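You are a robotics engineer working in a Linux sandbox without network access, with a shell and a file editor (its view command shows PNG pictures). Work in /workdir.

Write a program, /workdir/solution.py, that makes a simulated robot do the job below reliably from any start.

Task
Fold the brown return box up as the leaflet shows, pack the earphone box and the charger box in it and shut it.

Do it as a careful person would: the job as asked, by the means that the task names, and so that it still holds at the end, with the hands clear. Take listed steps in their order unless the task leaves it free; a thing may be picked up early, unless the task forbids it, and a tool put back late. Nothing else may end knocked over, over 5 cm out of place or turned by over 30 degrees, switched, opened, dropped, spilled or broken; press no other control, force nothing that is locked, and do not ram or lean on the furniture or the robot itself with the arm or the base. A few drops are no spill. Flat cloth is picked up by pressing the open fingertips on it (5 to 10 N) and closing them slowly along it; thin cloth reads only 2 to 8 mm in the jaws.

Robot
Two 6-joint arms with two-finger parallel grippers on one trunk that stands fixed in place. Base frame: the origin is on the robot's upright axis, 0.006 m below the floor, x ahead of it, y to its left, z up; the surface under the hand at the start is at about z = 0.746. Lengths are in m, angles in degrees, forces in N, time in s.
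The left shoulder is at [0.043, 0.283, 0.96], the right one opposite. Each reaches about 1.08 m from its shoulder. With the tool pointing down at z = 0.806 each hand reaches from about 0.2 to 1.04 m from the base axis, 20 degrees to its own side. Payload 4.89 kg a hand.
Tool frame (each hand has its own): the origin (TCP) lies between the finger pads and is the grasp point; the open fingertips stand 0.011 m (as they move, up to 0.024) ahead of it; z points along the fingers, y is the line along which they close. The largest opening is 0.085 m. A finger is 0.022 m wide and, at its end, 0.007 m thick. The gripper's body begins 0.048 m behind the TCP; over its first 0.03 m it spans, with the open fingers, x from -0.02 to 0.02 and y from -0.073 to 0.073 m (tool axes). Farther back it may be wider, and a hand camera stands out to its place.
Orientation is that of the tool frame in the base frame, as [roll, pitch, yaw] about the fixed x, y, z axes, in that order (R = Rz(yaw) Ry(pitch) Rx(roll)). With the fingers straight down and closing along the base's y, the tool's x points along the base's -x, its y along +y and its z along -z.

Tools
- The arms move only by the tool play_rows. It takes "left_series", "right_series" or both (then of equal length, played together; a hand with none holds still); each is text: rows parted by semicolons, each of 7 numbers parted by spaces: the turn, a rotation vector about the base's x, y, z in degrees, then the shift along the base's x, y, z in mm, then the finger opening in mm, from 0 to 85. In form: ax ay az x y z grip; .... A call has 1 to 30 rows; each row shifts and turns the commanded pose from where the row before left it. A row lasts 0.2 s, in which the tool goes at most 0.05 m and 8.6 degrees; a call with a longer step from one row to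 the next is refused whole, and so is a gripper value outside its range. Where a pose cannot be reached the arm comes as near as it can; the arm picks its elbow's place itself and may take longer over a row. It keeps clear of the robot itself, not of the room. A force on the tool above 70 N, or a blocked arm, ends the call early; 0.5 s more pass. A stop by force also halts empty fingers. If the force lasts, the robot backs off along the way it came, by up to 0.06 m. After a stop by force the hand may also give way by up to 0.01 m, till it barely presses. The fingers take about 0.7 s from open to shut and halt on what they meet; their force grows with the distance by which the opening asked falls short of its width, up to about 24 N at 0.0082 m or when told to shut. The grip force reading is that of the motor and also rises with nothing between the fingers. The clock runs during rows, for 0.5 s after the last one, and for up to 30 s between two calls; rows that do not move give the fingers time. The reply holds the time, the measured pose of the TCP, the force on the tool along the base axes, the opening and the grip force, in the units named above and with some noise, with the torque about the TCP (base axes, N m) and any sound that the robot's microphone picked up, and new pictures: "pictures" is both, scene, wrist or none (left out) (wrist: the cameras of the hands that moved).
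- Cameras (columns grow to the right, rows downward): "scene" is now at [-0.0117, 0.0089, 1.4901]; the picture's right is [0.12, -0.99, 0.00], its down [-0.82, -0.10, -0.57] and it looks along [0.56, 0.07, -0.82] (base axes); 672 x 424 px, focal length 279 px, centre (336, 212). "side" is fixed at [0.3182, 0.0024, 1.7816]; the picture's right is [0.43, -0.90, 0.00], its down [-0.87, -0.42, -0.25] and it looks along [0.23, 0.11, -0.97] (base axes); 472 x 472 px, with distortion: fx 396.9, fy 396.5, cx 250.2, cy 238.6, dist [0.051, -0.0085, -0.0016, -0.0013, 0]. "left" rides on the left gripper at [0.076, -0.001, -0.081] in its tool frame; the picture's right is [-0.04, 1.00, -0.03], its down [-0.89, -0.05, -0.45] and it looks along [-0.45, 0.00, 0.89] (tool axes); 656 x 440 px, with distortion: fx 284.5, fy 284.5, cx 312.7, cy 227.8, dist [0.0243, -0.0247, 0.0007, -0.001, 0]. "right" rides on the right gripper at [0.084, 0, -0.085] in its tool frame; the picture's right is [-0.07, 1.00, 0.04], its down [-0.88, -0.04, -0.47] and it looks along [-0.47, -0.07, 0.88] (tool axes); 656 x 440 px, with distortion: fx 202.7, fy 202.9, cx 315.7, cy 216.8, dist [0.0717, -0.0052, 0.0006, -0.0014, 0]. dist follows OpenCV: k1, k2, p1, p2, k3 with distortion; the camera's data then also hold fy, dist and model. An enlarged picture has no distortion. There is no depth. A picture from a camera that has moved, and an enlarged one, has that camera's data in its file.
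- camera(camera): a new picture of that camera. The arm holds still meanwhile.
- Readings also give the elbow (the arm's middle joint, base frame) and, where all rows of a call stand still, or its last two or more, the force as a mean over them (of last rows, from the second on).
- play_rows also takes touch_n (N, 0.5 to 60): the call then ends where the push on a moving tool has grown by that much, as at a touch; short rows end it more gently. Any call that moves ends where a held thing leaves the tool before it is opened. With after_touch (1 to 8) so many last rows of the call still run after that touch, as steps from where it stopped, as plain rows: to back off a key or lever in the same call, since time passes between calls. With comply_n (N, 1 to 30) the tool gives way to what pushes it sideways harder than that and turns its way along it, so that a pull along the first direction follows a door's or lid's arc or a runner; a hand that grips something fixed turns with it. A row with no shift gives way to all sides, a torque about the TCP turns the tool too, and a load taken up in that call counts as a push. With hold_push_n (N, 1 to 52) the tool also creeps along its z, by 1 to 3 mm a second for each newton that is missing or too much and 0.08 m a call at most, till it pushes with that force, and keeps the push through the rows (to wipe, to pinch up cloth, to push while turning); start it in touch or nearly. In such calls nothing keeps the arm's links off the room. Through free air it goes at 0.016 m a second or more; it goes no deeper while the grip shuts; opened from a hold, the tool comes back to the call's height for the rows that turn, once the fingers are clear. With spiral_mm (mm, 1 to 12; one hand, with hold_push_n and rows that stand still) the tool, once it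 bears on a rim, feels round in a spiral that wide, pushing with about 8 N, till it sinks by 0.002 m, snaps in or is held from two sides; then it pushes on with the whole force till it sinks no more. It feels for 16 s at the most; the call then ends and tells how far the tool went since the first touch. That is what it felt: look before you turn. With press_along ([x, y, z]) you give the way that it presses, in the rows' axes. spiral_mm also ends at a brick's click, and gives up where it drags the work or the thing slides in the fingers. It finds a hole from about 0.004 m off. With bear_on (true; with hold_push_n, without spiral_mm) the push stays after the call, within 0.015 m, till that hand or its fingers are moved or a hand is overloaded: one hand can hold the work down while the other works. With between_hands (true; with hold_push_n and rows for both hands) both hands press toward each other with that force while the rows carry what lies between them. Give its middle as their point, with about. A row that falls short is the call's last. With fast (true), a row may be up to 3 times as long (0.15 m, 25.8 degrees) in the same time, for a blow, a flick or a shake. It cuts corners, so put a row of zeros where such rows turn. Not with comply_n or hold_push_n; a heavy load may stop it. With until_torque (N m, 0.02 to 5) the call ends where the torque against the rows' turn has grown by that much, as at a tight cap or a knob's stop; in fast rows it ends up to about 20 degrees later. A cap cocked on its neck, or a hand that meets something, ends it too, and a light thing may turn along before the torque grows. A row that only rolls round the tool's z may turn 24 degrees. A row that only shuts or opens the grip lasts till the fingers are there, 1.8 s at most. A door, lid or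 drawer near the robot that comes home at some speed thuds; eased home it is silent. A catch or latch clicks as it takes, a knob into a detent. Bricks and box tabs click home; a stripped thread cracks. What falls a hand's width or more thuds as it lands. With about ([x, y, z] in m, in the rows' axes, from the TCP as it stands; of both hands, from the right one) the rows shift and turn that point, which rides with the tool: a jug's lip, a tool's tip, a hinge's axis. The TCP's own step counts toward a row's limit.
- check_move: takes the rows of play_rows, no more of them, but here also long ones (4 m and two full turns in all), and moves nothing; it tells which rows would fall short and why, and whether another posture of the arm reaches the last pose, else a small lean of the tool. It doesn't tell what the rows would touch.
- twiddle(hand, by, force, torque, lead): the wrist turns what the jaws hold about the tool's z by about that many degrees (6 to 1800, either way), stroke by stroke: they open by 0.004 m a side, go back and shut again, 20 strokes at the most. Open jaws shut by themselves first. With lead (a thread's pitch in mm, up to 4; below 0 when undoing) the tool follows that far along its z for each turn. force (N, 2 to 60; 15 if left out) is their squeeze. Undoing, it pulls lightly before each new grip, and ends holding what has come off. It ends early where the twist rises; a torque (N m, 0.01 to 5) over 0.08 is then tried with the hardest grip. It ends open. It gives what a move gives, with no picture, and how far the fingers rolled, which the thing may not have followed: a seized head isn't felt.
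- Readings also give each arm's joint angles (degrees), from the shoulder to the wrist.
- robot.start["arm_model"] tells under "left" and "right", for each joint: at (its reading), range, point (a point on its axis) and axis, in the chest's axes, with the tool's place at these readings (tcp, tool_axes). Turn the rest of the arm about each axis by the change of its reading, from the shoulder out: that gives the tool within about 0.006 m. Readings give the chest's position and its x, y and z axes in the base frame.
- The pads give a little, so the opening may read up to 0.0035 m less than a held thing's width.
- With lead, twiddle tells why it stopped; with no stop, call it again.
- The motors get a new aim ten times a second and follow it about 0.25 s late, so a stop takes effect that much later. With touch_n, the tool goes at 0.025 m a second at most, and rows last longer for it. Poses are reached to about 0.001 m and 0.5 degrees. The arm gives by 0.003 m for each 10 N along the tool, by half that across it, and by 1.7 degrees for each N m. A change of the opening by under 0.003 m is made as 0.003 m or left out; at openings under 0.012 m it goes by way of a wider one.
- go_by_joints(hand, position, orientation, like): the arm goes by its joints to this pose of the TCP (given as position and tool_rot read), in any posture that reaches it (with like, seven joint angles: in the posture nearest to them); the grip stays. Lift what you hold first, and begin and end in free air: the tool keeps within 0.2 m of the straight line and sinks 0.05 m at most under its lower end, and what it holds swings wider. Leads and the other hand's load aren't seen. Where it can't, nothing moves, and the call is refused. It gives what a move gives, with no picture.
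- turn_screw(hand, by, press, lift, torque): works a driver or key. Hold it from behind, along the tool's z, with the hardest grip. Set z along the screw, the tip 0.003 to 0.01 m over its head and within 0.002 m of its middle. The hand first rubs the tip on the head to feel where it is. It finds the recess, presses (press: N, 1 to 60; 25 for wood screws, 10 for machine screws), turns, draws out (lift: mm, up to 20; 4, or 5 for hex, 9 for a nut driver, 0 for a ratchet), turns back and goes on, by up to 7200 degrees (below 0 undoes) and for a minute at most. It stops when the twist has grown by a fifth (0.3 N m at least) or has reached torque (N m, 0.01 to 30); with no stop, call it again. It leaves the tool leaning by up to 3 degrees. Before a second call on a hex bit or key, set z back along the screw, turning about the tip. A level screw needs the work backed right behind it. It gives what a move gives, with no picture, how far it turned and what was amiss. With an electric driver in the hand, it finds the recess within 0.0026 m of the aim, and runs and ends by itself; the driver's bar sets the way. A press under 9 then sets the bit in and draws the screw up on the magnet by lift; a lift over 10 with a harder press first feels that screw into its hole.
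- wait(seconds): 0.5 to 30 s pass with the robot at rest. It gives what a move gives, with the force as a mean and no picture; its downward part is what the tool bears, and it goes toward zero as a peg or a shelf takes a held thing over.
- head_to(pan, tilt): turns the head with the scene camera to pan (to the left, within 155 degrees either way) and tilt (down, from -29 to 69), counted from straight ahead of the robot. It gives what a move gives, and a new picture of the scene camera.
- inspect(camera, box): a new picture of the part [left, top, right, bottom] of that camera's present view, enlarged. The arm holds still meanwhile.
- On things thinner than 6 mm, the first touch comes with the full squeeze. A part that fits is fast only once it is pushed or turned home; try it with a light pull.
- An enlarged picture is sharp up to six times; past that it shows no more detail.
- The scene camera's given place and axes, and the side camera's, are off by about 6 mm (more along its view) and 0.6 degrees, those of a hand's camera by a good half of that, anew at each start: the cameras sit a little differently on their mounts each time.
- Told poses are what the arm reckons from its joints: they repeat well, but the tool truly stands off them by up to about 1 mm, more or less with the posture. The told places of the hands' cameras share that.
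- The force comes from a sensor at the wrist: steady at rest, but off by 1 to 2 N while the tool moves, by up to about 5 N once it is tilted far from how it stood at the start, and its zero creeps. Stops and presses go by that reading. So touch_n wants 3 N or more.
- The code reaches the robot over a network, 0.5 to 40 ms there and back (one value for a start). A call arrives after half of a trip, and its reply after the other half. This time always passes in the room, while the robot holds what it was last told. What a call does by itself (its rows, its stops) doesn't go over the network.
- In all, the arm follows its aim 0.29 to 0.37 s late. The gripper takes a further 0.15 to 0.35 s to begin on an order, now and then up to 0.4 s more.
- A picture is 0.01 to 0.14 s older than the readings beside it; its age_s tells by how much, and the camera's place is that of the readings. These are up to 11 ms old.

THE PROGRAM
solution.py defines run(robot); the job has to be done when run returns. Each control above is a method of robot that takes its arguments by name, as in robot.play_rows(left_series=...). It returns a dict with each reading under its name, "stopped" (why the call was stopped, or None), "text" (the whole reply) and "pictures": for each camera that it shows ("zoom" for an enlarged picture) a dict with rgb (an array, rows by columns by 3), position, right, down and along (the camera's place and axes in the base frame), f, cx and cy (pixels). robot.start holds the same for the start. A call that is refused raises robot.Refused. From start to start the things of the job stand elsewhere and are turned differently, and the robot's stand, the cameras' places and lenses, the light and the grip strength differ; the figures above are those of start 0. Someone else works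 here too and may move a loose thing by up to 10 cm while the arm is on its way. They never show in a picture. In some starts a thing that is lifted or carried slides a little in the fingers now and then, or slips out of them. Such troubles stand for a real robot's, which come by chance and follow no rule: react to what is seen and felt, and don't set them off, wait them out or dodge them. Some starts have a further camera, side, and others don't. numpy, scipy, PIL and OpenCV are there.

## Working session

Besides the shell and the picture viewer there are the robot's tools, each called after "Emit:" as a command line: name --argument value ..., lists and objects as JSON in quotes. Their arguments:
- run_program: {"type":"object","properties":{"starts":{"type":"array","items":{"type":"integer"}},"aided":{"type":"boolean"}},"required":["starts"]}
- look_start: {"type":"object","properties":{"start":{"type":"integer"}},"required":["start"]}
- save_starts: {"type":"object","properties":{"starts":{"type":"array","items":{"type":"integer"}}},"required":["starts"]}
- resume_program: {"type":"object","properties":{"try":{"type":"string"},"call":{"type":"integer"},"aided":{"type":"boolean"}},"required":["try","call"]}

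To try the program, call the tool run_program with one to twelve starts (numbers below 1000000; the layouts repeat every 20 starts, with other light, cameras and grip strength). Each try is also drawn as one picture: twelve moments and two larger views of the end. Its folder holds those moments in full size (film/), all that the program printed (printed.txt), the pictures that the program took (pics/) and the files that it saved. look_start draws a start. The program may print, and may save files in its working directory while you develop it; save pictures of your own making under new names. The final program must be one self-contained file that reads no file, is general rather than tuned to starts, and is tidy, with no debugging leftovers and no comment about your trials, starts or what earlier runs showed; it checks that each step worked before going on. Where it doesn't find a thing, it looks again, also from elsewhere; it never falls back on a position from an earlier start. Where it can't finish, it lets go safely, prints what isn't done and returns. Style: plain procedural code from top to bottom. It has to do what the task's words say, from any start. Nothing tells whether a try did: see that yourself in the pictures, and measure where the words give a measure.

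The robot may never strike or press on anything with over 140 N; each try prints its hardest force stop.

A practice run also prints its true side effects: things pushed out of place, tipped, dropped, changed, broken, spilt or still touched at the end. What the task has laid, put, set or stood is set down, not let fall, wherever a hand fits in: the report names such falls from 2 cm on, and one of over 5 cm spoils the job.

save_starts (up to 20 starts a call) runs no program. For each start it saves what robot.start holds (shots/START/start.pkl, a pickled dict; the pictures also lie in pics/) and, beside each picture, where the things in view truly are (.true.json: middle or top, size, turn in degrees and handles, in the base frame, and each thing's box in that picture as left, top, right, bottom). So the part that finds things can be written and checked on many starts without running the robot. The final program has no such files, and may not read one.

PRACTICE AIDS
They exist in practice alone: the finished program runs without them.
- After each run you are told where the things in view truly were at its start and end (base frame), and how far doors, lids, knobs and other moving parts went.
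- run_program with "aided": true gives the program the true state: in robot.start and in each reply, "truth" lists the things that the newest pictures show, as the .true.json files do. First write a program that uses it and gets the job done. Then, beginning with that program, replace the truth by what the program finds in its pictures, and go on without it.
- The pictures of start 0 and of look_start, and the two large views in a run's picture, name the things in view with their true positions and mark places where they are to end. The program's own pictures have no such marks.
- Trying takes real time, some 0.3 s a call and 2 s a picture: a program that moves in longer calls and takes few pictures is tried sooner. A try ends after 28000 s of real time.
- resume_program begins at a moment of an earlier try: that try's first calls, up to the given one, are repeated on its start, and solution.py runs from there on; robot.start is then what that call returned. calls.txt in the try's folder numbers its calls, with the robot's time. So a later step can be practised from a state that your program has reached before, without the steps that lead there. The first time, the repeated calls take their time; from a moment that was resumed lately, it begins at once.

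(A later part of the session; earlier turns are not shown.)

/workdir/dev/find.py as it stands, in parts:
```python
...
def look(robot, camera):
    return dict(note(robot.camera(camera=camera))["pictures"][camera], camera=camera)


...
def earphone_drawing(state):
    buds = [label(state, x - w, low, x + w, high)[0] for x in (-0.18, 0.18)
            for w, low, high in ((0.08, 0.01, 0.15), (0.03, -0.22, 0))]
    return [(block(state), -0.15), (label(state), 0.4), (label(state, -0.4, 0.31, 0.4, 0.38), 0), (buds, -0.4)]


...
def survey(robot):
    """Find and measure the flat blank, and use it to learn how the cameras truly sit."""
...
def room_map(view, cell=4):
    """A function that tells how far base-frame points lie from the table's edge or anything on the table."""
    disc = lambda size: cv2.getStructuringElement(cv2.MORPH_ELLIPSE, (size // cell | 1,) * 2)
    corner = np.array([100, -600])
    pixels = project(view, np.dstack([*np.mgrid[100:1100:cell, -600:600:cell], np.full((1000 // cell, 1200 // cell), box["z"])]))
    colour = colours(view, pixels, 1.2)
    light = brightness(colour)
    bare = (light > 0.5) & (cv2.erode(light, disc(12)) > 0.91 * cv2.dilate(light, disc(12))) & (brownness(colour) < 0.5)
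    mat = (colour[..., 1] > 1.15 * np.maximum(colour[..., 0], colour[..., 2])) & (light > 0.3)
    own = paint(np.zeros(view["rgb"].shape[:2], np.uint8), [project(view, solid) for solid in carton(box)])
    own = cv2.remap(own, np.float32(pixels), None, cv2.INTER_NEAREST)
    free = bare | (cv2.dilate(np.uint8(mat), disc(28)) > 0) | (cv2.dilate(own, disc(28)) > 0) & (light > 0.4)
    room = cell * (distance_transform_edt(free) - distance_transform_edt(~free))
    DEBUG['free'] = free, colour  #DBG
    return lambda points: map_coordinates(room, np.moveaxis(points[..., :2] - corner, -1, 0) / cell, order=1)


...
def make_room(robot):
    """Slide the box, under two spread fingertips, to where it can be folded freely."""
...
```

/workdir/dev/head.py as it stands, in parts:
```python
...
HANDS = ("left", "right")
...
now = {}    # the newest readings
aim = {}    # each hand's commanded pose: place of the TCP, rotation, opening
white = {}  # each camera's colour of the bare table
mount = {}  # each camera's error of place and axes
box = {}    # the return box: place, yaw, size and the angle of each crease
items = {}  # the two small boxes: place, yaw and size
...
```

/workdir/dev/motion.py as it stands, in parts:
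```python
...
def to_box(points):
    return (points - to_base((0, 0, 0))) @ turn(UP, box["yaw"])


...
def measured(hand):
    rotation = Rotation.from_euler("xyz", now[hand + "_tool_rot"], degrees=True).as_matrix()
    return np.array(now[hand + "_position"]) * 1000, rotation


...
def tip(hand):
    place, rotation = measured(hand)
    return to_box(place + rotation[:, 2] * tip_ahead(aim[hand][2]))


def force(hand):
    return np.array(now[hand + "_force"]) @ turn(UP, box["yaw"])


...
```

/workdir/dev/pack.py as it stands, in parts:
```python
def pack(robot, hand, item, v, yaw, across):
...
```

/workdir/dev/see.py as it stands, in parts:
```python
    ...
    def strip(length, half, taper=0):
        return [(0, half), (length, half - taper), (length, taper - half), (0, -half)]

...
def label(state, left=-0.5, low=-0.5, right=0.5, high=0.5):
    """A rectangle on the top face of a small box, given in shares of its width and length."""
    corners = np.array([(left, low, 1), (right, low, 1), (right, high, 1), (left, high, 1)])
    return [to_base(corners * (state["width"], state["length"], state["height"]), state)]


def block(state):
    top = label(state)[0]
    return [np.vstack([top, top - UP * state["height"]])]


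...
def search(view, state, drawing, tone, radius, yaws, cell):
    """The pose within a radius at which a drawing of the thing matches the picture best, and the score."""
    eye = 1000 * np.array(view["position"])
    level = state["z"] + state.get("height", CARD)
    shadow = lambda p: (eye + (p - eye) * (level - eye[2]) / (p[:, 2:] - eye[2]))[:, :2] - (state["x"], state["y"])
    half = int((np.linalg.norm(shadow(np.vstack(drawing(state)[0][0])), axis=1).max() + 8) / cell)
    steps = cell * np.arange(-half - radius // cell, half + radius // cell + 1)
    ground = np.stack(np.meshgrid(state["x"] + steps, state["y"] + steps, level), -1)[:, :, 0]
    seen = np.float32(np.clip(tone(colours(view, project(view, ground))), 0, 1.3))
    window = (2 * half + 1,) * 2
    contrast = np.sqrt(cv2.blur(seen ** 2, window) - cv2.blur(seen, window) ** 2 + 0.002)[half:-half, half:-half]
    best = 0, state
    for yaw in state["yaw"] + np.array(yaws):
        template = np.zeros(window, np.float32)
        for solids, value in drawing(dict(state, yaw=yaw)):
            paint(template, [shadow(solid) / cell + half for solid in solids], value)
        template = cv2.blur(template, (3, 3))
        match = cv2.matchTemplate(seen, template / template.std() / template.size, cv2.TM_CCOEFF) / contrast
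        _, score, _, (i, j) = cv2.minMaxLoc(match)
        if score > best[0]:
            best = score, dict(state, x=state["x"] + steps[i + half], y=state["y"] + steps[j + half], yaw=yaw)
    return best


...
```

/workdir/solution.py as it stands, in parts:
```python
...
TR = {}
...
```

View /workdir/tmp/s.png

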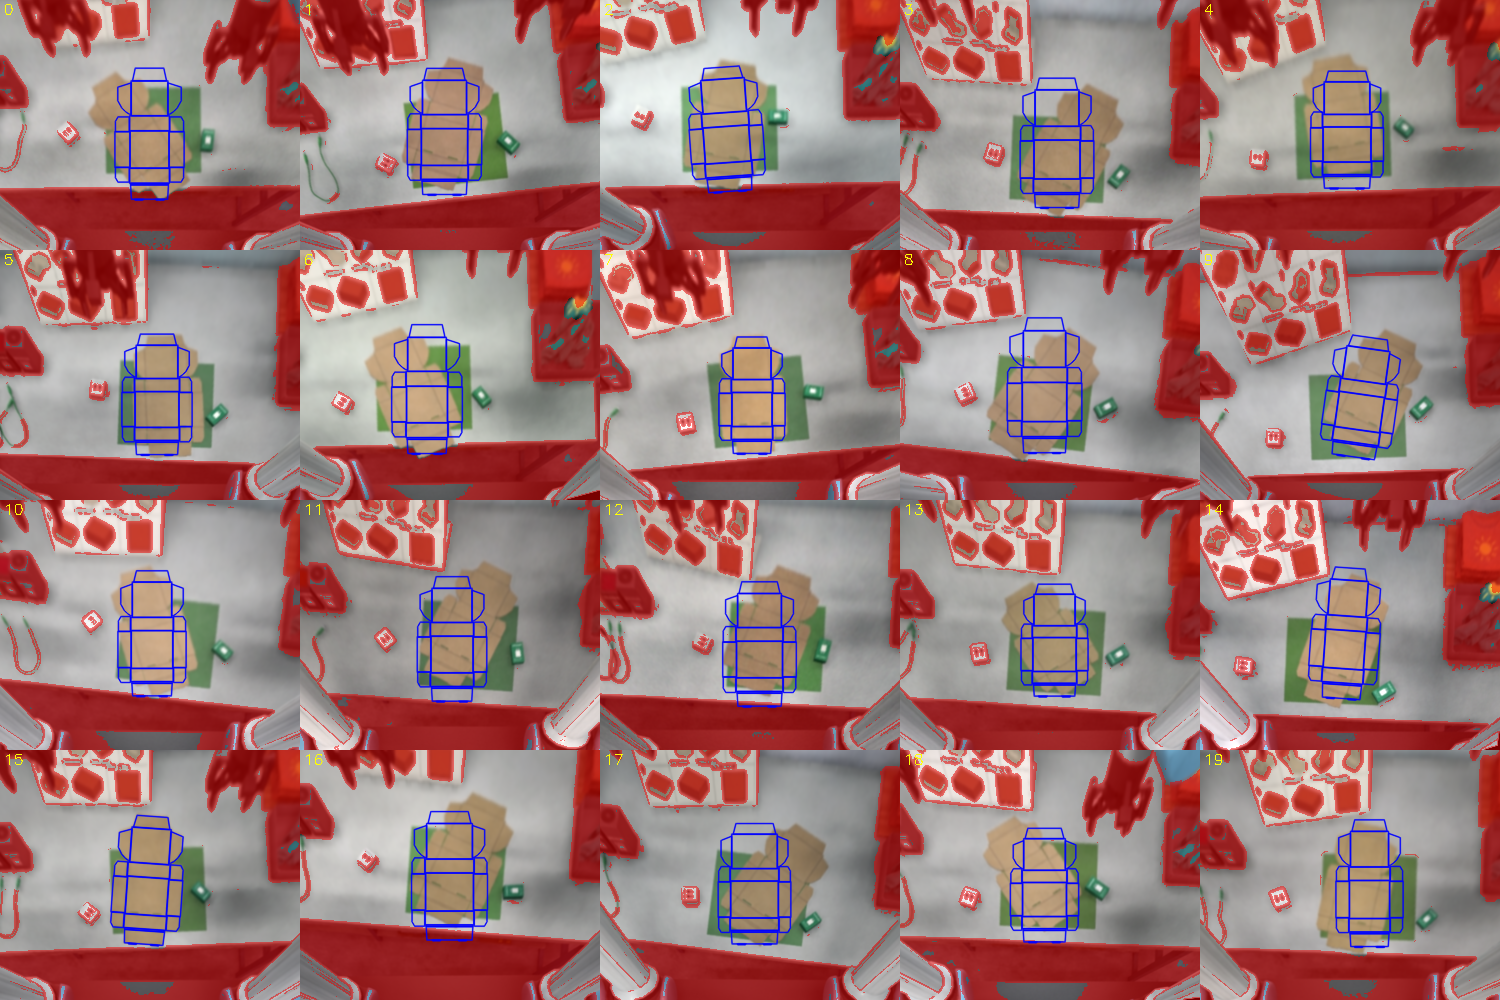

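```bash
cd /workdir && python3 - <<'E'
s=open('dev/find.py').read()
s=s.replace("mat = (colour[..., 1] > 1.15 * np.maximum(colour[..., 0], colour[..., 2])) & (light > 0.3)","mat = (colour[..., 1] > 1.1 * np.maximum(colour[..., 0], colour[..., 2])) & (light > 0.25)")
s=s.replace("(label(state), 0.4), (label(state, -0.4, 0.31, 0.4, 0.38), 0), (buds, -0.4)","(label(state), 0.25), (label(state, -0.4, 0.31, 0.4, 0.38), -0.15), (buds, -0.55)").replace("(block(state), -0.15)","(block(state), -0.25)")
open('dev/find.py','w').write(s)
s=open('dev/see.py').read()
s=s.replace("0, 1.3))","0, 1.8))")
open('dev/see.py','w').write(s)
E
cat > dev/begin.py <<'E'


# ---------------------------------------------------------------- the job

def begin(robot):
    for state in (now, aim, box, items):
        state.clear()
    note(robot.start)
    for hand in HANDS:
        aim[hand] = measured(hand) + (min(85, now[hand + "_grip_width"] * 1000),)
    for camera in ("scene",) + HANDS:
        pixels = now[camera]["rgb"].reshape(-1, 3)
        white[camera] = np.median(pixels[pixels.min(1) >= np.percentile(pixels.min(1), 70)], axis=0)
        mount[camera] = np.zeros(6)
    ahead = dict(x=560, y=0, z=746, yaw=0)
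    box.update(ahead, W=175, D=147, H=54, ear=58)
    items["earphone box"] = dict(ahead, width=55, length=63, height=18)
    items["charger box"] = dict(ahead, width=46, length=78, height=18)
E
cat > dev/dbg.py <<'E'


# ---- debugging only
import builtins, pickle
np.set_printoptions(suppress=True, precision=1, linewidth=200)
DEBUG = {}; TR = {}
def print(*a, end='\n'):
    with open('log.txt', 'a') as f: builtins.print(*a, file=f, end=end)
def r1(d): return ' '.join('%s=%.1f' % (k, v) for k, v in d.items() if np.isscalar(v))
def show(tag, hs=HANDS):
    print(tag, 't=%.0f' % now['t'], *[f"| {h[0]} {tip(h)} err {to_box(measured(h)[0]) - to_box(aim[h][0])} F {force(h)} w {now[h+'_grip_width']*1000:.1f}" for h in hs])
def describe(T):
    off = '%s %.0f %d ' % (to_box(np.array(T['']['centre']) * 1000 - (0, 0, 1.3)), (T['']['yaw'] + 90 - box['yaw'] + 180) % 360 - 180, T['']['tilt']) if '' in T else ''
    return off + ' '.join(sorted('%s=%.0f' % (''.join(w[0] for w in k.split()), t['now']) for k, t in T.items() if 'now' in t and abs(t['now'] - DEBUG.get('a' + k, 0)) > 1.5 and not DEBUG.update({'a' + k: t['now']})))
def truth(robot, tag='', full=False):
    if not DEBUG.get('aided'): return
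    if full:
        for k in [k for k in DEBUG if k.startswith('a') and k != 'aided']: del DEBUG[k]
    note(robot.camera(camera='side' if 'side' in now else 'scene')); print('  T', tag, describe(DEBUG['T']))
def check_box(view):
    T = DEBUG.get('T', {})
    print('=> T', describe(T), '| est', ' '.join('%s=%.0f' % (''.join(w[0] for w in k.split()), v) for k, v in box.items() if k.endswith(('side', 'wing', 'wall', 'lid', 'flap')) and v))
def check_item(name):
    t, s = DEBUG.get('T', {}).get(name), items[name]
    print('=> err', np.round([s['x'] - t['centre'][0] * 1000, s['y'] - t['centre'][1] * 1000, (s['yaw'] - t['yaw'] + 90) % 180 - 90, s['width'] - t['size'][0] * 1000, s['length'] - t['size'][1] * 1000], 1) if t else r1(s))
_note = note
def note(r):
    if 'truth' in r:
        DEBUG['aided'] = True
        if r.get('pictures'): DEBUG['T'] = {t['name'].replace('brown return box', '').strip(): t for t in r['truth']}; TR.update(DEBUG['T'])
    if r.get('stopped') and 'as was asked' not in r['stopped']: print('   STOPPED t=%.0f' % r['t'], r['stopped'][:200])
    for l in r.get('text', '').split('\n'):
        if 'out of reach' in l or 'heard' in l: print('   TEXT t=%.0f' % r['t'], l[:200])
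    return _note(r)
def save(tag):
    pickle.dump(dict(box=box, items=items, white=white, mount=mount, grips={h: aim[h][2] for h in HANDS}, TR=TR), open(tag + '.pkl', 'wb')); print('SAVED', tag, 't=%.1f' % now['t'])
def restore(robot, S):
    note(robot.start if 'left_position' in robot.start else robot.wait(seconds=0.5)); look(robot, 'scene'); look(robot, 'side')
    box.update(S['box']); items.update(S['items'])
    for k in S['white']: white[k] = np.array(S['white'][k]); mount[k] = np.array(S['mount'][k])
    for h in HANDS: aim[h] = measured(h) + (S['grips'][h],)
E
cat > dev/t.py <<'E'
def run(robot):
    begin(robot)
    for i in range(2):
        try: survey(robot); break
        except Trouble as e: print('TROUBLE', e)
    for it in items.values(): it['z'] = box['z']
    save('survey'); print(TR['']['size'])
    make_room(robot); save('room')
E
cat > dev/mk.sh <<'E'
cd /workdir/dev; cat head.py motion.py see.py find.py $(ls fold.py lid.py pack.py 2>/dev/null) begin.py dbg.py t.py > ../solution.py; python3 -m py_compile ../solution.py && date
E
rm dev/fold.py dev/lid.py dev/pack.py; sh dev/mk.sh; cat dev/log.sh
```

```text
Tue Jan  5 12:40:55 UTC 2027
cd /workdir; n=${1:-$(ls runs | tail -1 | cut -c1-3)}; for d in runs/${n}_*; do echo == $d; cut -c1-${2:-200} $d/log.txt; done
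```

Emit:
run_program --starts '[2,8,9,12,16,17]' --aided true

```text
start 2: the program ran to its end; ended at 99 s after 56 calls; force stops 0; side effects: none; picture: runs/036_start2/film.png
truly, at the start (base frame, m): brown return box middle [0.54, 0.098, 0.746], turned -101.0 degrees; earphone box middle [0.625, 0.422, 0.754], turned 65.0 degrees; brown return box inside top [0.542, 0.097, 0.748], turned -101.0 degrees; charger box middle [0.619, -0.115, 0.754], turned 178.0 degrees; brown return box right side middle [0.518, -0.02, 0.746], turned to -0.0 degrees (shut 90.0, open 0.0); brown return box right back ear middle [0.616, -0.038, 0.746], turned to 0.0 degrees (shut 90.0, open 0.0); green plug middle [0.611, 0.649, 0.75], turned -89.0 degrees; green plug middle [0.617, 0.668, 0.75], turned -100.0 degrees; brown return box right front ear middle [0.42, -0.002, 0.746], turned to -0.0 degrees (shut 90.0, open 0.0); brown return box right lid wing middle [0.716, -0.045, 0.746], turned to 0.0 degrees (shut 90.0, open 0.0); brown return box back wall middle [0.639, 0.079, 0.746], turned to -0.0 degrees (shut 90.0, open 0.0); green lead middle [0.488, 0.676, 0.747]; brown return box front wall middle [0.442, 0.116, 0.746], turned to -0.0 degrees (shut 90.0, open 0.0); brown return box lid middle [0.732, 0.062, 0.746], turned to -0.0 degrees (shut 90.0, open 0.0); brown return box left side middle [0.562, 0.215, 0.746], turned to -0.0 degrees (shut 90.0, open 0.0); brown return box wall top middle [0.412, 0.121, 0.746], turned to -0.0 degrees (shut 90.0, open 0.0)
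truly, at the end (base frame, m): brown return box middle [0.512, 0.086, 0.747], turned -94.0 degrees; earphone box middle [0.625, 0.422, 0.754], turned 65.0 degrees; brown return box inside top [0.514, 0.086, 0.748], turned -94.0 degrees; charger box middle [0.619, -0.115, 0.754], turned 178.0 degrees; brown return box left front ear middle [0.421, 0.212, 0.747], turned to 0.0 degrees (shut 90.0, open 0.0); brown return box left side middle [0.521, 0.205, 0.747], turned to 0.0 degrees (shut 90.0, open 0.0); green lead middle [0.488, 0.676, 0.747]; brown return box left back ear middle [0.619, 0.198, 0.747], turned to 0.0 degrees (shut 90.0, open 0.0); brown return box wall top middle [0.381, 0.096, 0.747], turned to 0.0 degrees (shut 90.0, open 0.0); brown return box inner wall middle [0.351, 0.098, 0.747], turned to -0.0 degrees (shut 90.0, open 0.0); brown return box front wall middle [0.412, 0.093, 0.747], turned to 0.0 degrees (shut 90.0, open 0.0); teal t-shirt middle [0.746, -0.492, 0.785], its own corners (two of the hem, then the upper outer ends) [[0.734, -0.458, 0.751], [0.72, -0.482, 0.751], [0.765, -0.565, 0.75], [0.678, -0.395, 0.75]], the middle of its top edge [0.774, -0.437, 0.753], 19% lying open; returns basket middle [0.741, -0.487, 0.769], turned -89.0 degrees
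truly, parts that move: brown return box right side turns from 90 (shut) to 0 (open) degrees: -0 at the start, -0 to -0 on the way, 0 at the end; brown return box right back ear turns from 90 (shut) to 0 (open) degrees: 0 at the start, 0 to 0 on the way, 0 at the end; brown return box right front ear turns from 90 (shut) to 0 (open) degrees: -0 at the start, -0 to -0 on the way, 0 at the end; brown return box right lid wing turns from 90 (shut) to 0 (open) degrees: 0 at the start, 0 to 0 on the way, 0 at the end; brown return box back wall turns from 90 (shut) to 0 (open) degrees: -0 at the start, -0 to -0 on the way, 0 at the end; brown return box front wall turns from 90 (shut) to 0 (open) degrees: -0 at the start, -0 to -0 on the way, 0 at the end; brown return box lid turns from 90 (shut) to 0 (open) degrees: -0 at the start, -0 to -0 on the way, -0 at the end; brown return box left side turns from 90 (shut) to 0 (open) degrees: -0 at the start, -0 to -0 on the way, 0 at the end

start 8: the program ran to its end; ended at 115 s after 63 calls; force stops 0; side effects: none; picture: runs/036_start8/film.png
truly, at the start (base frame, m): brown return box middle [0.469, 0.06, 0.737], turned -125.0 degrees; earphone box middle [0.514, 0.327, 0.745], turned -156.0 degrees; brown return box inside top [0.471, 0.059, 0.739], turned -125.0 degrees; charger box middle [0.463, -0.217, 0.744], turned 28.0 degrees; brown return box right lid wing middle [0.585, -0.149, 0.737], turned to 0.0 degrees (shut 90.0, open 0.0); brown return box right back ear middle [0.489, -0.096, 0.737], turned to 0.0 degrees (shut 90.0, open 0.0); brown return box left front ear middle [0.449, 0.217, 0.737], turned to -0.0 degrees (shut 90.0, open 0.0); brown return box lid middle [0.643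, -0.059, 0.737], turned to 0.0 degrees (shut 90.0, open 0.0); brown return box left side middle [0.536, 0.157, 0.737], turned to -0.0 degrees (shut 90.0, open 0.0); brown return box back wall middle [0.558, -0.001, 0.737], turned to -0.0 degrees (shut 90.0, open 0.0); brown return box right side middle [0.402, -0.037, 0.737], turned to -0.0 degrees (shut 90.0, open 0.0); brown return box lid flap middle [0.724, -0.115, 0.737], turned to 0.0 degrees (shut 90.0, open 0.0); brown return box front wall middle [0.38, 0.122, 0.737], turned to -0.0 degrees (shut 90.0, open 0.0); brown return box wall top middle [0.353, 0.14, 0.737], turned to -0.0 degrees (shut 90.0, open 0.0); brown return box inner wall middle [0.327, 0.158, 0.737], turned to 0.0 degrees (shut 90.0, open 0.0); brown return box left back ear middle [0.622, 0.098, 0.737], turned to 0.0 degrees (shut 90.0, open 0.0)
truly, at the end (base frame, m): brown return box middle [0.468, 0.054, 0.737], turned -122.0 degrees; earphone box middle [0.514, 0.327, 0.745], turned -156.0 degrees; brown return box inside top [0.47, 0.053, 0.739], turned -122.0 degrees; charger box middle [0.463, -0.217, 0.744], turned 28.0 degrees; teal t-shirt middle [0.574, -0.553, 0.776], its own corners (two of the hem, then the upper outer ends) [[0.566, -0.517, 0.741], [0.55, -0.539, 0.741], [0.584, -0.627, 0.741], [0.519, -0.446, 0.741]], the middle of its top edge [0.609, -0.502, 0.743], 19% lying open; brown return box left front ear middle [0.44, 0.209, 0.737], turned to 0.0 degrees (shut 90.0, open 0.0); returns basket middle [0.57, -0.546, 0.758], turned -97.0 degrees; green lead middle [0.472, 0.616, 0.738]; brown return box inner wall middle [0.321, 0.144, 0.737], turned to -0.0 degrees (shut 90.0, open 0.0); green plug middle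 [0.608, 0.579, 0.741], turned -83.0 degrees; brown return box wall top middle [0.349, 0.128, 0.737], turned to 0.0 degrees (shut 90.0, open 0.0); brown return box left side middle [0.53, 0.154, 0.737], turned to 0.0 degrees (shut 90.0, open 0.0); brown return box front wall middle [0.376, 0.11, 0.737], turned to 0.0 degrees (shut 90.0, open 0.0); green plug middle [0.591, 0.65, 0.741], turned -99.0 degrees; brown return box right back ear middle [0.496, -0.101, 0.737], turned to 0.0 degrees (shut 90.0, open 0.0); brown return box right lid wing middle [0.595, -0.149, 0.737], turned to 0.0 degrees (shut 90.0, open 0.0)
truly, parts that move: brown return box right lid wing turns from 90 (shut) to 0 (open) degrees: 0 at the start, 0 to 0 on the way, 0 at the end; brown return box right back ear turns from 90 (shut) to 0 (open) degrees: 0 at the start, 0 to 0 on the way, 0 at the end; brown return box left front ear turns from 90 (shut) to 0 (open) degrees: -0 at the start, -0 to -0 on the way, 0 at the end; brown return box lid turns from 90 (shut) to 0 (open) degrees: 0 at the start, 0 to 0 on the way, -0 at the end; brown return box left side turns from 90 (shut) to 0 (open) degrees: -0 at the start, -0 to -0 on the way, 0 at the end; brown return box back wall turns from 90 (shut) to 0 (open) degrees: -0 at the start, -0 to -0 on the way, -0 at the end; brown return box right side turns from 90 (shut) to 0 (open) degrees: -0 at the start, -0 to -0 on the way, 0 at the end; brown return box lid flap turns from 90 (shut) to 0 (open) degrees: 0 at the start, 0 to 0 on the way, 0 at the end

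start 9: the program ran to its end; ended at 113 s after 61 calls; force stops 0; side effects: none; picture: runs/036_start9/film.png
truly, at the start (base frame, m): brown return box middle [0.483, -0.076, 0.739], turned -116.0 degrees; earphone box middle [0.348, 0.297, 0.747], turned -93.0 degrees; brown return box inside top [0.485, -0.076, 0.74], turned -116.0 degrees; charger box middle [0.462, -0.283, 0.746], turned 43.0 degrees; leaflet middle [0.799, 0.22, 0.87], turned -71.0 degrees; brown return box right lid wing middle [0.611, -0.255, 0.739], turned to 0.0 degrees (shut 90.0, open 0.0); brown return box right back ear middle [0.52, -0.223, 0.739], turned to 0.0 degrees (shut 90.0, open 0.0); brown return box lid middle [0.654, -0.158, 0.739], turned to -0.0 degrees (shut 90.0, open 0.0); brown return box lid flap middle [0.733, -0.196, 0.739], turned to 0.0 degrees (shut 90.0, open 0.0); brown return box back wall middle [0.571, -0.118, 0.739], turned to -0.0 degrees (shut 90.0, open 0.0); brown return box left side middle [0.534, 0.03, 0.739], turned to -0.0 degrees (shut 90.0, open 0.0); brown return box left back ear middle [0.621, -0.012, 0.739], turned to 0.0 degrees (shut 90.0, open 0.0); brown return box right side middle [0.433, -0.181, 0.739], turned to -0.0 degrees (shut 90.0, open 0.0); brown return box left lid wing middle [0.703, -0.064, 0.739], turned to 0.0 degrees (shut 90.0, open 0.0); brown return box left front ear middle [0.446, 0.072, 0.739], turned to -0.0 degrees (shut 90.0, open 0.0); teal t-shirt middle [0.61, -0.598, 0.777], its own corners (two of the hem, then the upper outer ends) [[0.597, -0.564, 0.743], [0.584, -0.588, 0.743], [0.63, -0.671, 0.742], [0.54, -0.501, 0.742]], the middle of its top edge [0.637, -0.543, 0.744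], 19% lying open
truly, at the end (base frame, m): brown return box middle [0.464, -0.05, 0.739], turned -113.0 degrees; earphone box middle [0.348, 0.297, 0.747], turned -93.0 degrees; brown return box inside top [0.465, -0.05, 0.74], turned -113.0 degrees; charger box middle [0.462, -0.283, 0.746], turned 43.0 degrees; green plug middle [0.443, 0.505, 0.742], turned -123.0 degrees; green lead middle [0.358, 0.619, 0.74]; brown return box right back ear middle [0.506, -0.196, 0.739], turned to 0.0 degrees (shut 90.0, open 0.0); brown return box right side middle [0.417, -0.157, 0.739], turned to 0.0 degrees (shut 90.0, open 0.0); teal t-shirt middle [0.61, -0.598, 0.777], its own corners (two of the hem, then the upper outer ends) [[0.597, -0.564, 0.743], [0.584, -0.588, 0.743], [0.63, -0.671, 0.742], [0.54, -0.501, 0.742]], the middle of its top edge [0.637, -0.543, 0.744], 19% lying open; green plug middle [0.505, 0.636, 0.742], turned -120.0 degrees; brown return box right lid wing middle [0.599, -0.223, 0.739], turned to 0.0 degrees (shut 90.0, open 0.0); returns basket middle [0.605, -0.593, 0.758], turned -88.0 degrees; brown return box right front ear middle [0.328, -0.119, 0.739], turned to 0.0 degrees (shut 90.0, open 0.0); brown return box left front ear middle [0.42, 0.096, 0.739], turned to 0.0 degrees (shut 90.0, open 0.0); black plug middle [0.409, 0.725, 0.742], turned -144.0 degrees; black plug middle [0.492, 0.712, 0.742], turned -82.0 degrees
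truly, parts that move: brown return box right lid wing turns from 90 (shut) to 0 (open) degrees: 0 at the start, 0 to 0 on the way, 0 at the end; brown return box right back ear turns from 90 (shut) to 0 (open) degrees: 0 at the start, 0 to 0 on the way, 0 at the end; brown return box lid turns from 90 (shut) to 0 (open) degrees: -0 at the start, -0 to -0 on the way, -0 at the end; brown return box lid flap turns from 90 (shut) to 0 (open) degrees: 0 at the start, 0 to 0 on the way, -0 at the end; brown return box back wall turns from 90 (shut) to 0 (open) degrees: -0 at the start, -0 to -0 on the way, 0 at the end; brown return box left side turns from 90 (shut) to 0 (open) degrees: -0 at the start, -0 to -0 on the way, 0 at the end; brown return box left back ear turns from 90 (shut) to 0 (open) degrees: 0 at the start, 0 to 0 on the way, 0 at the end; brown return box right side turns from 90 (shut) to 0 (open) degrees: -0 at the start, -0 to -0 on the way, 0 at the end

start 12: the program ran to its end; ended at 76 s after 45 calls; force stops 0; side effects: none; picture: runs/036_start12/film.png
truly, at the start (base frame, m): brown return box middle [0.515, -0.064, 0.748], turned -111.0 degrees; earphone box middle [0.517, 0.189, 0.756], turned 156.0 degrees; brown return box inside top [0.517, -0.064, 0.75], turned -111.0 degrees; charger box middle [0.485, -0.284, 0.756], turned 75.0 degrees; brown return box left side middle [0.558, 0.048, 0.748], turned to -0.0 degrees (shut 90.0, open 0.0); brown return box left front ear middle [0.464, 0.084, 0.748], turned to -0.0 degrees (shut 90.0, open 0.0); brown return box left back ear middle [0.65, 0.013, 0.748], turned to 0.0 degrees (shut 90.0, open 0.0); brown return box right lid wing middle [0.663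, -0.236, 0.748], turned to 0.0 degrees (shut 90.0, open 0.0); brown return box right back ear middle [0.565, -0.211, 0.748], turned to 0.0 degrees (shut 90.0, open 0.0); brown return box front wall middle [0.421, -0.028, 0.748], turned to -0.0 degrees (shut 90.0, open 0.0); brown return box left lid wing middle [0.74, -0.033, 0.748], turned to 0.0 degrees (shut 90.0, open 0.0); brown return box back wall middle [0.609, -0.1, 0.748], turned to -0.0 degrees (shut 90.0, open 0.0); brown return box lid middle [0.698, -0.133, 0.748], turned to 0.0 degrees (shut 90.0, open 0.0); brown return box lid flap middle [0.783, -0.166, 0.748], turned to 0.0 degrees (shut 90.0, open 0.0); brown return box wall top middle [0.392, -0.017, 0.748], turned to -0.0 degrees (shut 90.0, open 0.0); leaflet middle [0.907, 0.183, 0.879], turned -104.0 degrees
truly, at the end (base frame, m): brown return box middle [0.467, -0.05, 0.748], turned -103.0 degrees; earphone box middle [0.517, 0.189, 0.756], turned 156.0 degrees; brown return box inside top [0.469, -0.051, 0.75], turned -103.0 degrees; charger box middle [0.485, -0.284, 0.756], turned 75.0 degrees; green lead middle [0.459, 0.53, 0.749]; black lead middle [0.465, 0.592, 0.751]; green plug middle [0.583, 0.523, 0.752], turned -88.0 degrees; brown return box right side middle [0.441, -0.167, 0.748], turned to 0.0 degrees (shut 90.0, open 0.0); green plug middle [0.59, 0.561, 0.752], turned -85.0 degrees; brown return box right back ear middle [0.537, -0.189, 0.748], turned to 0.0 degrees (shut 90.0, open 0.0); black plug middle [0.566, 0.59, 0.751], turned -55.0 degrees; brown return box right front ear middle [0.343, -0.145, 0.748], turned to 0.0 degrees (shut 90.0, open 0.0); brown return box right lid wing middle [0.638, -0.2, 0.748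], turned to 0.0 degrees (shut 90.0, open 0.0); brown return box left front ear middle [0.395, 0.089, 0.748], turned to 0.0 degrees (shut 90.0, open 0.0); black plug middle [0.598, 0.66, 0.751], turned -70.0 degrees; teal t-shirt middle [0.633, -0.68, 0.786], its own corners (two of the hem, then the upper outer ends) [[0.622, -0.645, 0.752], [0.607, -0.668, 0.752], [0.647, -0.753, 0.752], [0.571, -0.577, 0.751]], the middle of its top edge [0.664, -0.627, 0.754], 19% lying open
truly, parts that move: brown return box left side turns from 90 (shut) to 0 (open) degrees: -0 at the start, -0 to -0 on the way, 0 at the end; brown return box left front ear turns from 90 (shut) to 0 (open) degrees: -0 at the start, -0 to -0 on the way, 0 at the end; brown return box left back ear turns from 90 (shut) to 0 (open) degrees: 0 at the start, 0 to 0 on the way, 0 at the end; brown return box right lid wing turns from 90 (shut) to 0 (open) degrees: 0 at the start, 0 to 0 on the way, 0 at the end; brown return box right back ear turns from 90 (shut) to 0 (open) degrees: 0 at the start, 0 to 0 on the way, 0 at the end; brown return box front wall turns from 90 (shut) to 0 (open) degrees: -0 at the start, -0 to -0 on the way, 0 at the end; brown return box left lid wing turns from 90 (shut) to 0 (open) degrees: 0 at the start, 0 to 0 on the way, 0 at the end; brown return box back wall turns from 90 (shut) to 0 (open) degrees: -0 at the start, -0 to -0 on the way, 0 at the end

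start 16: the program ran to its end; ended at 112 s after 61 calls; force stops 0; side effects: none; picture: runs/036_start16/film.png
truly, at the start (base frame, m): brown return box middle [0.576, -0.028, 0.749], turned -115.0 degrees; earphone box middle [0.627, 0.32, 0.756], turned -129.0 degrees; brown return box inside top [0.577, -0.029, 0.75], turned -115.0 degrees; charger box middle [0.498, -0.251, 0.757], turned 2.0 degrees; brown return box left front ear middle [0.535, 0.128, 0.749], turned to -0.0 degrees (shut 90.0, open 0.0); brown return box left side middle [0.628, 0.084, 0.749], turned to -0.0 degrees (shut 90.0, open 0.0); brown return box right back ear middle [0.614, -0.182, 0.749], turned to 0.0 degrees (shut 90.0, open 0.0); brown return box right lid wing middle [0.711, -0.215, 0.749], turned to 0.0 degrees (shut 90.0, open 0.0); brown return box left back ear middle [0.719, 0.041, 0.749], turned to 0.0 degrees (shut 90.0, open 0.0); brown return box front wall middle [0.483, 0.016, 0.749], turned to -0.0 degrees (shut 90.0, open 0.0); brown return box wall top middle [0.455, 0.029, 0.749], turned to -0.0 degrees (shut 90.0, open 0.0); brown return box right side middle [0.523, -0.14, 0.749], turned to -0.0 degrees (shut 90.0, open 0.0); brown return box inner wall middle [0.428, 0.042, 0.749], turned to -0.0 degrees (shut 90.0, open 0.0); brown return box back wall middle [0.668, -0.071, 0.749], turned to -0.0 degrees (shut 90.0, open 0.0); brown return box lid middle [0.756, -0.113, 0.749], turned to 0.0 degrees (shut 90.0, open 0.0); brown return box lid flap middle [0.839, -0.152, 0.749], turned to 0.0 degrees (shut 90.0, open 0.0)
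truly, at the end (base frame, m): brown return box middle [0.53, 0.005, 0.749], turned -113.0 degrees; earphone box middle [0.627, 0.32, 0.756], turned -129.0 degrees; brown return box inside top [0.532, 0.004, 0.75], turned -113.0 degrees; charger box middle [0.498, -0.251, 0.757], turned 2.0 degrees; brown return box left front ear middle [0.485, 0.159, 0.749], turned to 0.0 degrees (shut 90.0, open 0.0); green lead middle [0.566, 0.609, 0.75]; brown return box right side middle [0.481, -0.108, 0.749], turned to 0.0 degrees (shut 90.0, open 0.0); brown return box right back ear middle [0.574, -0.148, 0.749], turned to 0.0 degrees (shut 90.0, open 0.0); teal t-shirt middle [0.686, -0.61, 0.787], its own corners (two of the hem, then the upper outer ends) [[0.677, -0.575, 0.753], [0.661, -0.597, 0.753], [0.698, -0.684, 0.752], [0.628, -0.505, 0.752]], the middle of its top edge [0.719, -0.558, 0.754], 19% lying open; brown return box inner wall middle [0.38, 0.07, 0.749], turned to -0.0 degrees (shut 90.0, open 0.0); brown return box right front ear middle [0.387, -0.067, 0.749], turned to 0.0 degrees (shut 90.0, open 0.0); brown return box left side middle [0.579, 0.118, 0.749], turned to 0.0 degrees (shut 90.0, open 0.0); brown return box wall top middle [0.408, 0.058, 0.749], turned to 0.0 degrees (shut 90.0, open 0.0); returns basket middle [0.682, -0.604, 0.769], turned -95.0 degrees; brown return box right lid wing middle [0.671, -0.178, 0.749], turned to 0.0 degrees (shut 90.0, open 0.0)
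truly, parts that move: brown return box left front ear turns from 90 (shut) to 0 (open) degrees: -0 at the start, -0 to -0 on the way, 0 at the end; brown return box left side turns from 90 (shut) to 0 (open) degrees: -0 at the start, -0 to -0 on the way, 0 at the end; brown return box right back ear turns from 90 (shut) to 0 (open) degrees: 0 at the start, 0 to 0 on the way, 0 at the end; brown return box right lid wing turns from 90 (shut) to 0 (open) degrees: 0 at the start, 0 to 0 on the way, 0 at the end; brown return box left back ear turns from 90 (shut) to 0 (open) degrees: 0 at the start, 0 to 0 on the way, 0 at the end; brown return box front wall turns from 90 (shut) to 0 (open) degrees: -0 at the start, -0 to -0 on the way, 0 at the end; brown return box wall top turns from 90 (shut) to 0 (open) degrees: -0 at the start, -0 to -0 on the way, 0 at the end; brown return box right side turns from 90 (shut) to 0 (open) degrees: -0 at the start, -0 to -0 on the way, 0 at the end

start 17: the program ran to its end; ended at 110 s after 61 calls; force stops 0; side effects: none; picture: runs/036_start17/film.png
truly, at the start (base frame, m): brown return box middle [0.506, -0.069, 0.751], turned -124.0 degrees; earphone box middle [0.501, 0.235, 0.759], turned 0.0 degrees; brown return box inside top [0.507, -0.07, 0.753], turned -124.0 degrees; charger box middle [0.399, -0.236, 0.759], turned -144.0 degrees; leaflet middle [0.955, 0.19, 0.882], turned -89.0 degrees; brown return box lid flap middle [0.738, -0.227, 0.751], turned to 0.0 degrees (shut 90.0, open 0.0); brown return box right lid wing middle [0.605, -0.268, 0.751], turned to 0.0 degrees (shut 90.0, open 0.0); brown return box lid middle [0.664, -0.177, 0.751], turned to 0.0 degrees (shut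 90.0, open 0.0); brown return box right back ear middle [0.519, -0.222, 0.751], turned to 0.0 degrees (shut 90.0, open 0.0); green plug middle [0.642, 0.575, 0.755], turned -87.0 degrees; brown return box back wall middle [0.587, -0.124, 0.751], turned to -0.0 degrees (shut 90.0, open 0.0); brown return box left lid wing middle [0.728, -0.089, 0.751], turned to 0.0 degrees (shut 90.0, open 0.0); brown return box left side middle [0.573, 0.03, 0.751], turned to 0.0 degrees (shut 90.0, open 0.0); brown return box left front ear middle [0.489, 0.087, 0.751], turned to -0.0 degrees (shut 90.0, open 0.0); teal t-shirt middle [0.587, -0.621, 0.789], its own corners (two of the hem, then the upper outer ends) [[0.579, -0.586, 0.755], [0.562, -0.608, 0.755], [0.596, -0.696, 0.754], [0.531, -0.515, 0.754]], the middle of its top edge [0.621, -0.571, 0.757], 19% lying open; folded orange t-shirt middle [0.869, -0.633, 0.81], turned -97.0 degrees
truly, at the end (base frame, m): brown return box middle [0.522, -0.007, 0.751], turned -114.0 degrees; earphone box middle [0.501, 0.235, 0.759], turned 0.0 degrees; brown return box inside top [0.524, -0.008, 0.753], turned -114.0 degrees; charger box middle [0.399, -0.236, 0.759], turned -144.0 degrees; green lead middle [0.502, 0.578, 0.752]; teal t-shirt middle [0.587, -0.621, 0.789], its own corners (two of the hem, then the upper outer ends) [[0.579, -0.586, 0.755], [0.562, -0.608, 0.755], [0.596, -0.696, 0.754], [0.531, -0.515, 0.754]], the middle of its top edge [0.621, -0.571, 0.757], 19% lying open; brown return box left front ear middle [0.477, 0.143, 0.751], turned to 0.0 degrees (shut 90.0, open 0.0); returns basket middle [0.583, -0.615, 0.771], turned -97.0 degrees; brown return box right side middle [0.474, -0.116, 0.751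], turned to 0.0 degrees (shut 90.0, open 0.0); brown return box right back ear middle [0.563, -0.156, 0.751], turned to 0.0 degrees (shut 90.0, open 0.0); green plug middle [0.642, 0.575, 0.755], turned -87.0 degrees; brown return box right front ear middle [0.381, -0.075, 0.751], turned to 0.0 degrees (shut 90.0, open 0.0); green plug middle [0.6, 0.663, 0.755], turned -51.0 degrees; brown return box right lid wing middle [0.656, -0.185, 0.751], turned to 0.0 degrees (shut 90.0, open 0.0); brown return box left side middle [0.57, 0.102, 0.751], turned to 0.0 degrees (shut 90.0, open 0.0); brown return box inner wall middle [0.38, 0.056, 0.751], turned to -0.0 degrees (shut 90.0, open 0.0)
truly, parts that move: brown return box lid flap turns from 90 (shut) to 0 (open) degrees: 0 at the start, 0 to 0 on the way, -0 at the end; brown return box right lid wing turns from 90 (shut) to 0 (open) degrees: 0 at the start, 0 to 0 on the way, 0 at the end; brown return box lid turns from 90 (shut) to 0 (open) degrees: 0 at the start, 0 to 0 on the way, -0 at the end; brown return box right back ear turns from 90 (shut) to 0 (open) degrees: 0 at the start, 0 to 0 on the way, 0 at the end; brown return box back wall turns from 90 (shut) to 0 (open) degrees: -0 at the start, -0 to -0 on the way, 0 at the end; brown return box left lid wing turns from 90 (shut) to 0 (open) degrees: 0 at the start, 0 to 0 on the way, 0 at the end; brown return box left side turns from 90 (shut) to 0 (open) degrees: 0 at the start, 0 to 0 on the way, 0 at the end; brown return box left front ear turns from 90 (shut) to 0 (open) degrees: -0 at the start, -0 to -0 on the way, 0 at the end
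```

```bash
cd /workdir
sh dev/log.sh 036 230 | awk '/^==/{n=0} n++<10'
```

```text
== runs/036_start12
survey 0.97 x=514.6 y=-63.0 z=746.9 yaw=-20.8 W=184.5 D=146.5 H=54.6 ear=61.4 [-1.7  1.7  1.4  0.1 -0.3 -0. ] [ 3.1 -1.9 -1.5 -0.2  0.   0.3] [-0.7 -5.8  2.1 -0.5 -0.   0.2]
=> T [ 0.7 -0.8 -0.2] -0 0  | est 
SAVED survey t=57.2
[0.184, 0.146, 0.003]
  locate 25 0.95 support 1.00 moved [-0. -0.] 0.0 => T [ 0.7 -0.8 -0.2] -0 0  | est 
  find earphone box 25 0.09   find earphone box 120 0.16   find earphone box 520 0.76 support 1.00 => err [-0.9 -0.2  0.3 -0.6 -0.9]
  find charger box 25 0.01   find charger box 120 0.55   find charger box 520 0.88 support 0.87 => err [-0.8  0.3  0.4 -3.6 -1.7]
room: cost 1620 at 515 -63 -21 -> 9 at 460 -50 -8
slid t=72 | r [40.7  0.1  2.3] err [ 2.4  0.3 -0.7] F [ 3.1 -1.   9.8] w 59.9
== runs/036_start16
survey 0.96 x=574.5 y=-27.1 z=746.8 yaw=-25.1 W=191.9 D=149.6 H=55.0 ear=62.4 [-0.5  5.6 -8.9 -0.7  0.   0.4] [ 0.5  1.6 -6.7 -0.3  0.1  0. ] [ 3.1 -4.7 -2.3 -0.  -0.3  0.1]
=> T [ 1.8 -0.2  0.9] 0 0  | est 
SAVED survey t=59.5
[0.191, 0.149, 0.003]
  locate 25 0.97 support 0.98 moved [ 0.1 -0. ] -0.0 => T [ 1.7 -0.1  0.9] 0 0  | est 
  find earphone box 25 0.21   find earphone box 120 0.02   find earphone box 520 0.73 support 1.00 => err [-1.  -0.2  0.1 -0.3  0.1]
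  find charger box 25 0.03   find charger box 120 0.53   find charger box 520 0.89 support 0.99 => err [-1.  -0.  -0.1 -0.3 -0.3]
room: cost 86 at 575 -27 -25 -> 1 at 520 0 0
slid t=76 | r [42.  -0.4  3.2] err [ 2.1 -0.4 -0.6] F [ 2.3 -1.8  9.9] w 60.0
== runs/036_start17
survey 0.95 x=504.0 y=-67.0 z=749.9 yaw=-34.3 W=189.3 D=148.4 H=49.4 ear=60.3 [-6.9 10.4  5.4  0.4  0.1 -0.4] [ 2.7  0.3  0.4 -0.3 -0.   0.3] [ 3.2 -1.9 -4.   0.1  0.1  0.1]
=> T [ 2.8 -0.5 -0.2] 0 0  | est 
SAVED survey t=57.9
[0.188, 0.146, 0.003]
  locate 25 0.98 support 0.95 moved [-0.1  0. ] -0.0 => T [ 2.9 -0.5 -0.2] 0 0  | est 
  find earphone box 25 0.19   find earphone box 120 0.22   find earphone box 520 0.67 support 0.77 => err [-1.6  0.8 -0.2 -0.3  3.1]
  find charger box 25 0.3   find charger box 120 0.51   find charger box 520 0.83 support 0.71 => err [-0.4  0.8 -0.  -0.9 -0.8]
room: cost 681 at 504 -67 -34 -> 0 at 500 -20 0
slid t=74 | r [38.4 -2.   2. ] err [-0.8 -1.8 -0.9] F [-0.5 -3.9 10. ] w 60.4
== runs/036_start2
survey 0.98 x=539.5 y=97.3 z=745.4 yaw=-10.6 W=183.4 D=145.9 H=54.6 ear=61.5 [-3.9  4.2  6.9  0.4  0.3  0.4] [-1.9 -2.4 -6.5 -0.3  0.2  0.3] [ 0.6 -2.4  0.9 -0.1 -0.2 -0.3]
=> T [0.4 0.8 0.3] -0 0  | est 
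SAVED survey t=55.4
[0.184, 0.146, 0.003]
  locate 25 0.95 support 1.00 moved [-0.1 -0. ] 0.0 => T [0.5 0.8 0.3] -0 0  | est 
  find earphone box 25 0.12   find earphone box 120 0.07   find earphone box 520 0.79 support 1.00 => err [-0.4 -2.3 -0.5 -0.7 -0.6]
  find charger box 25 0.03   find charger box 120 0.87 support 0.99 => err [-1.2 -0.2 -0.5 -0.9 -1.9]
room: cost 71 at 539 97 -11 -> 8 at 510 80 4
slid t=69 | l [39.5 -0.3  2.5] err [ 1.5 -0.4 -0.7] F [3.8 1.6 9.9] w 60.0
== runs/036_start8
survey 0.98 x=468.6 y=60.1 z=735.8 yaw=-34.5 W=176.2 D=156.9 H=58.7 ear=61.0 [-4.   0.3 14.7  0.1  0.2 -0.3] [ 1.7 -1.3  0.8  0.1  0.  -0. ] [-1.2  0.7 -1.  -0.2  0.2 -0.2]
=> T [ 0.4  0.2 -0.1] -0 0  | est 
SAVED survey t=56.8
[0.177, 0.157, 0.003]
  locate 25 0.98 support 1.00 moved [0.1 0. ] -0.0 => T [ 0.3  0.1 -0.1] -0 0  | est 
  find earphone box 25 0.09   find earphone box 120 0.17   find earphone box 520 0.82 support 1.00 => err [-1.5 -0.9  0.4 -0.7 -0.8]
  find charger box 25 0.0   find charger box 120 0.23   find charger box 520 0.93 support 0.69 => err [-2.  -0.3  0.3 -1.4 -1.9]
room: cost 144 at 469 60 -35 -> 3 at 470 30 -4
slid t=72 | l [44.7  0.3  2.2] err [ 1.1  0.4 -0.4] F [-0.2  2.7  9.3] w 60.8
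== runs/036_start9
survey 0.97 x=481.1 y=-74.5 z=737.5 yaw=-25.8 W=181.5 D=142.7 H=52.7 ear=60.7 [-5.3  2.6  4.9  0.4  0.3  0.3] [-0.   1.4 -8.5 -0.2  0.1 -0.1] [ 4.2 -0.6 -0.9  0.1 -0.5  0. ]
=> T [ 2.3 -0.5  0.2] -0 0  | est 
SAVED survey t=58.4
[0.181, 0.141, 0.003]
  locate 25 0.92 support 0.96 moved [-0. -0.] -0.0 => T [ 2.3 -0.5  0.2] -0 0  | est 
  find earphone box 25 0.17   find earphone box 120 0.35   find earphone box 520 0.69 support 1.00 => err [-1.5 -1.3  0.4 -1.  -0.3]
  find charger box 25 0.24   find charger box 120 0.43   find charger box 520 0.93 support 0.93 => err [-1.5  1.8 -0.3 -4.  -1. ]
room: cost 76 at 481 -75 -26 -> 11 at 450 -50 -8
slid t=72 | r [39.2 -0.5  2.3] err [ 2.7 -0.6 -0.7] F [ 4.2 -3.4  9.4] w 61.3
```

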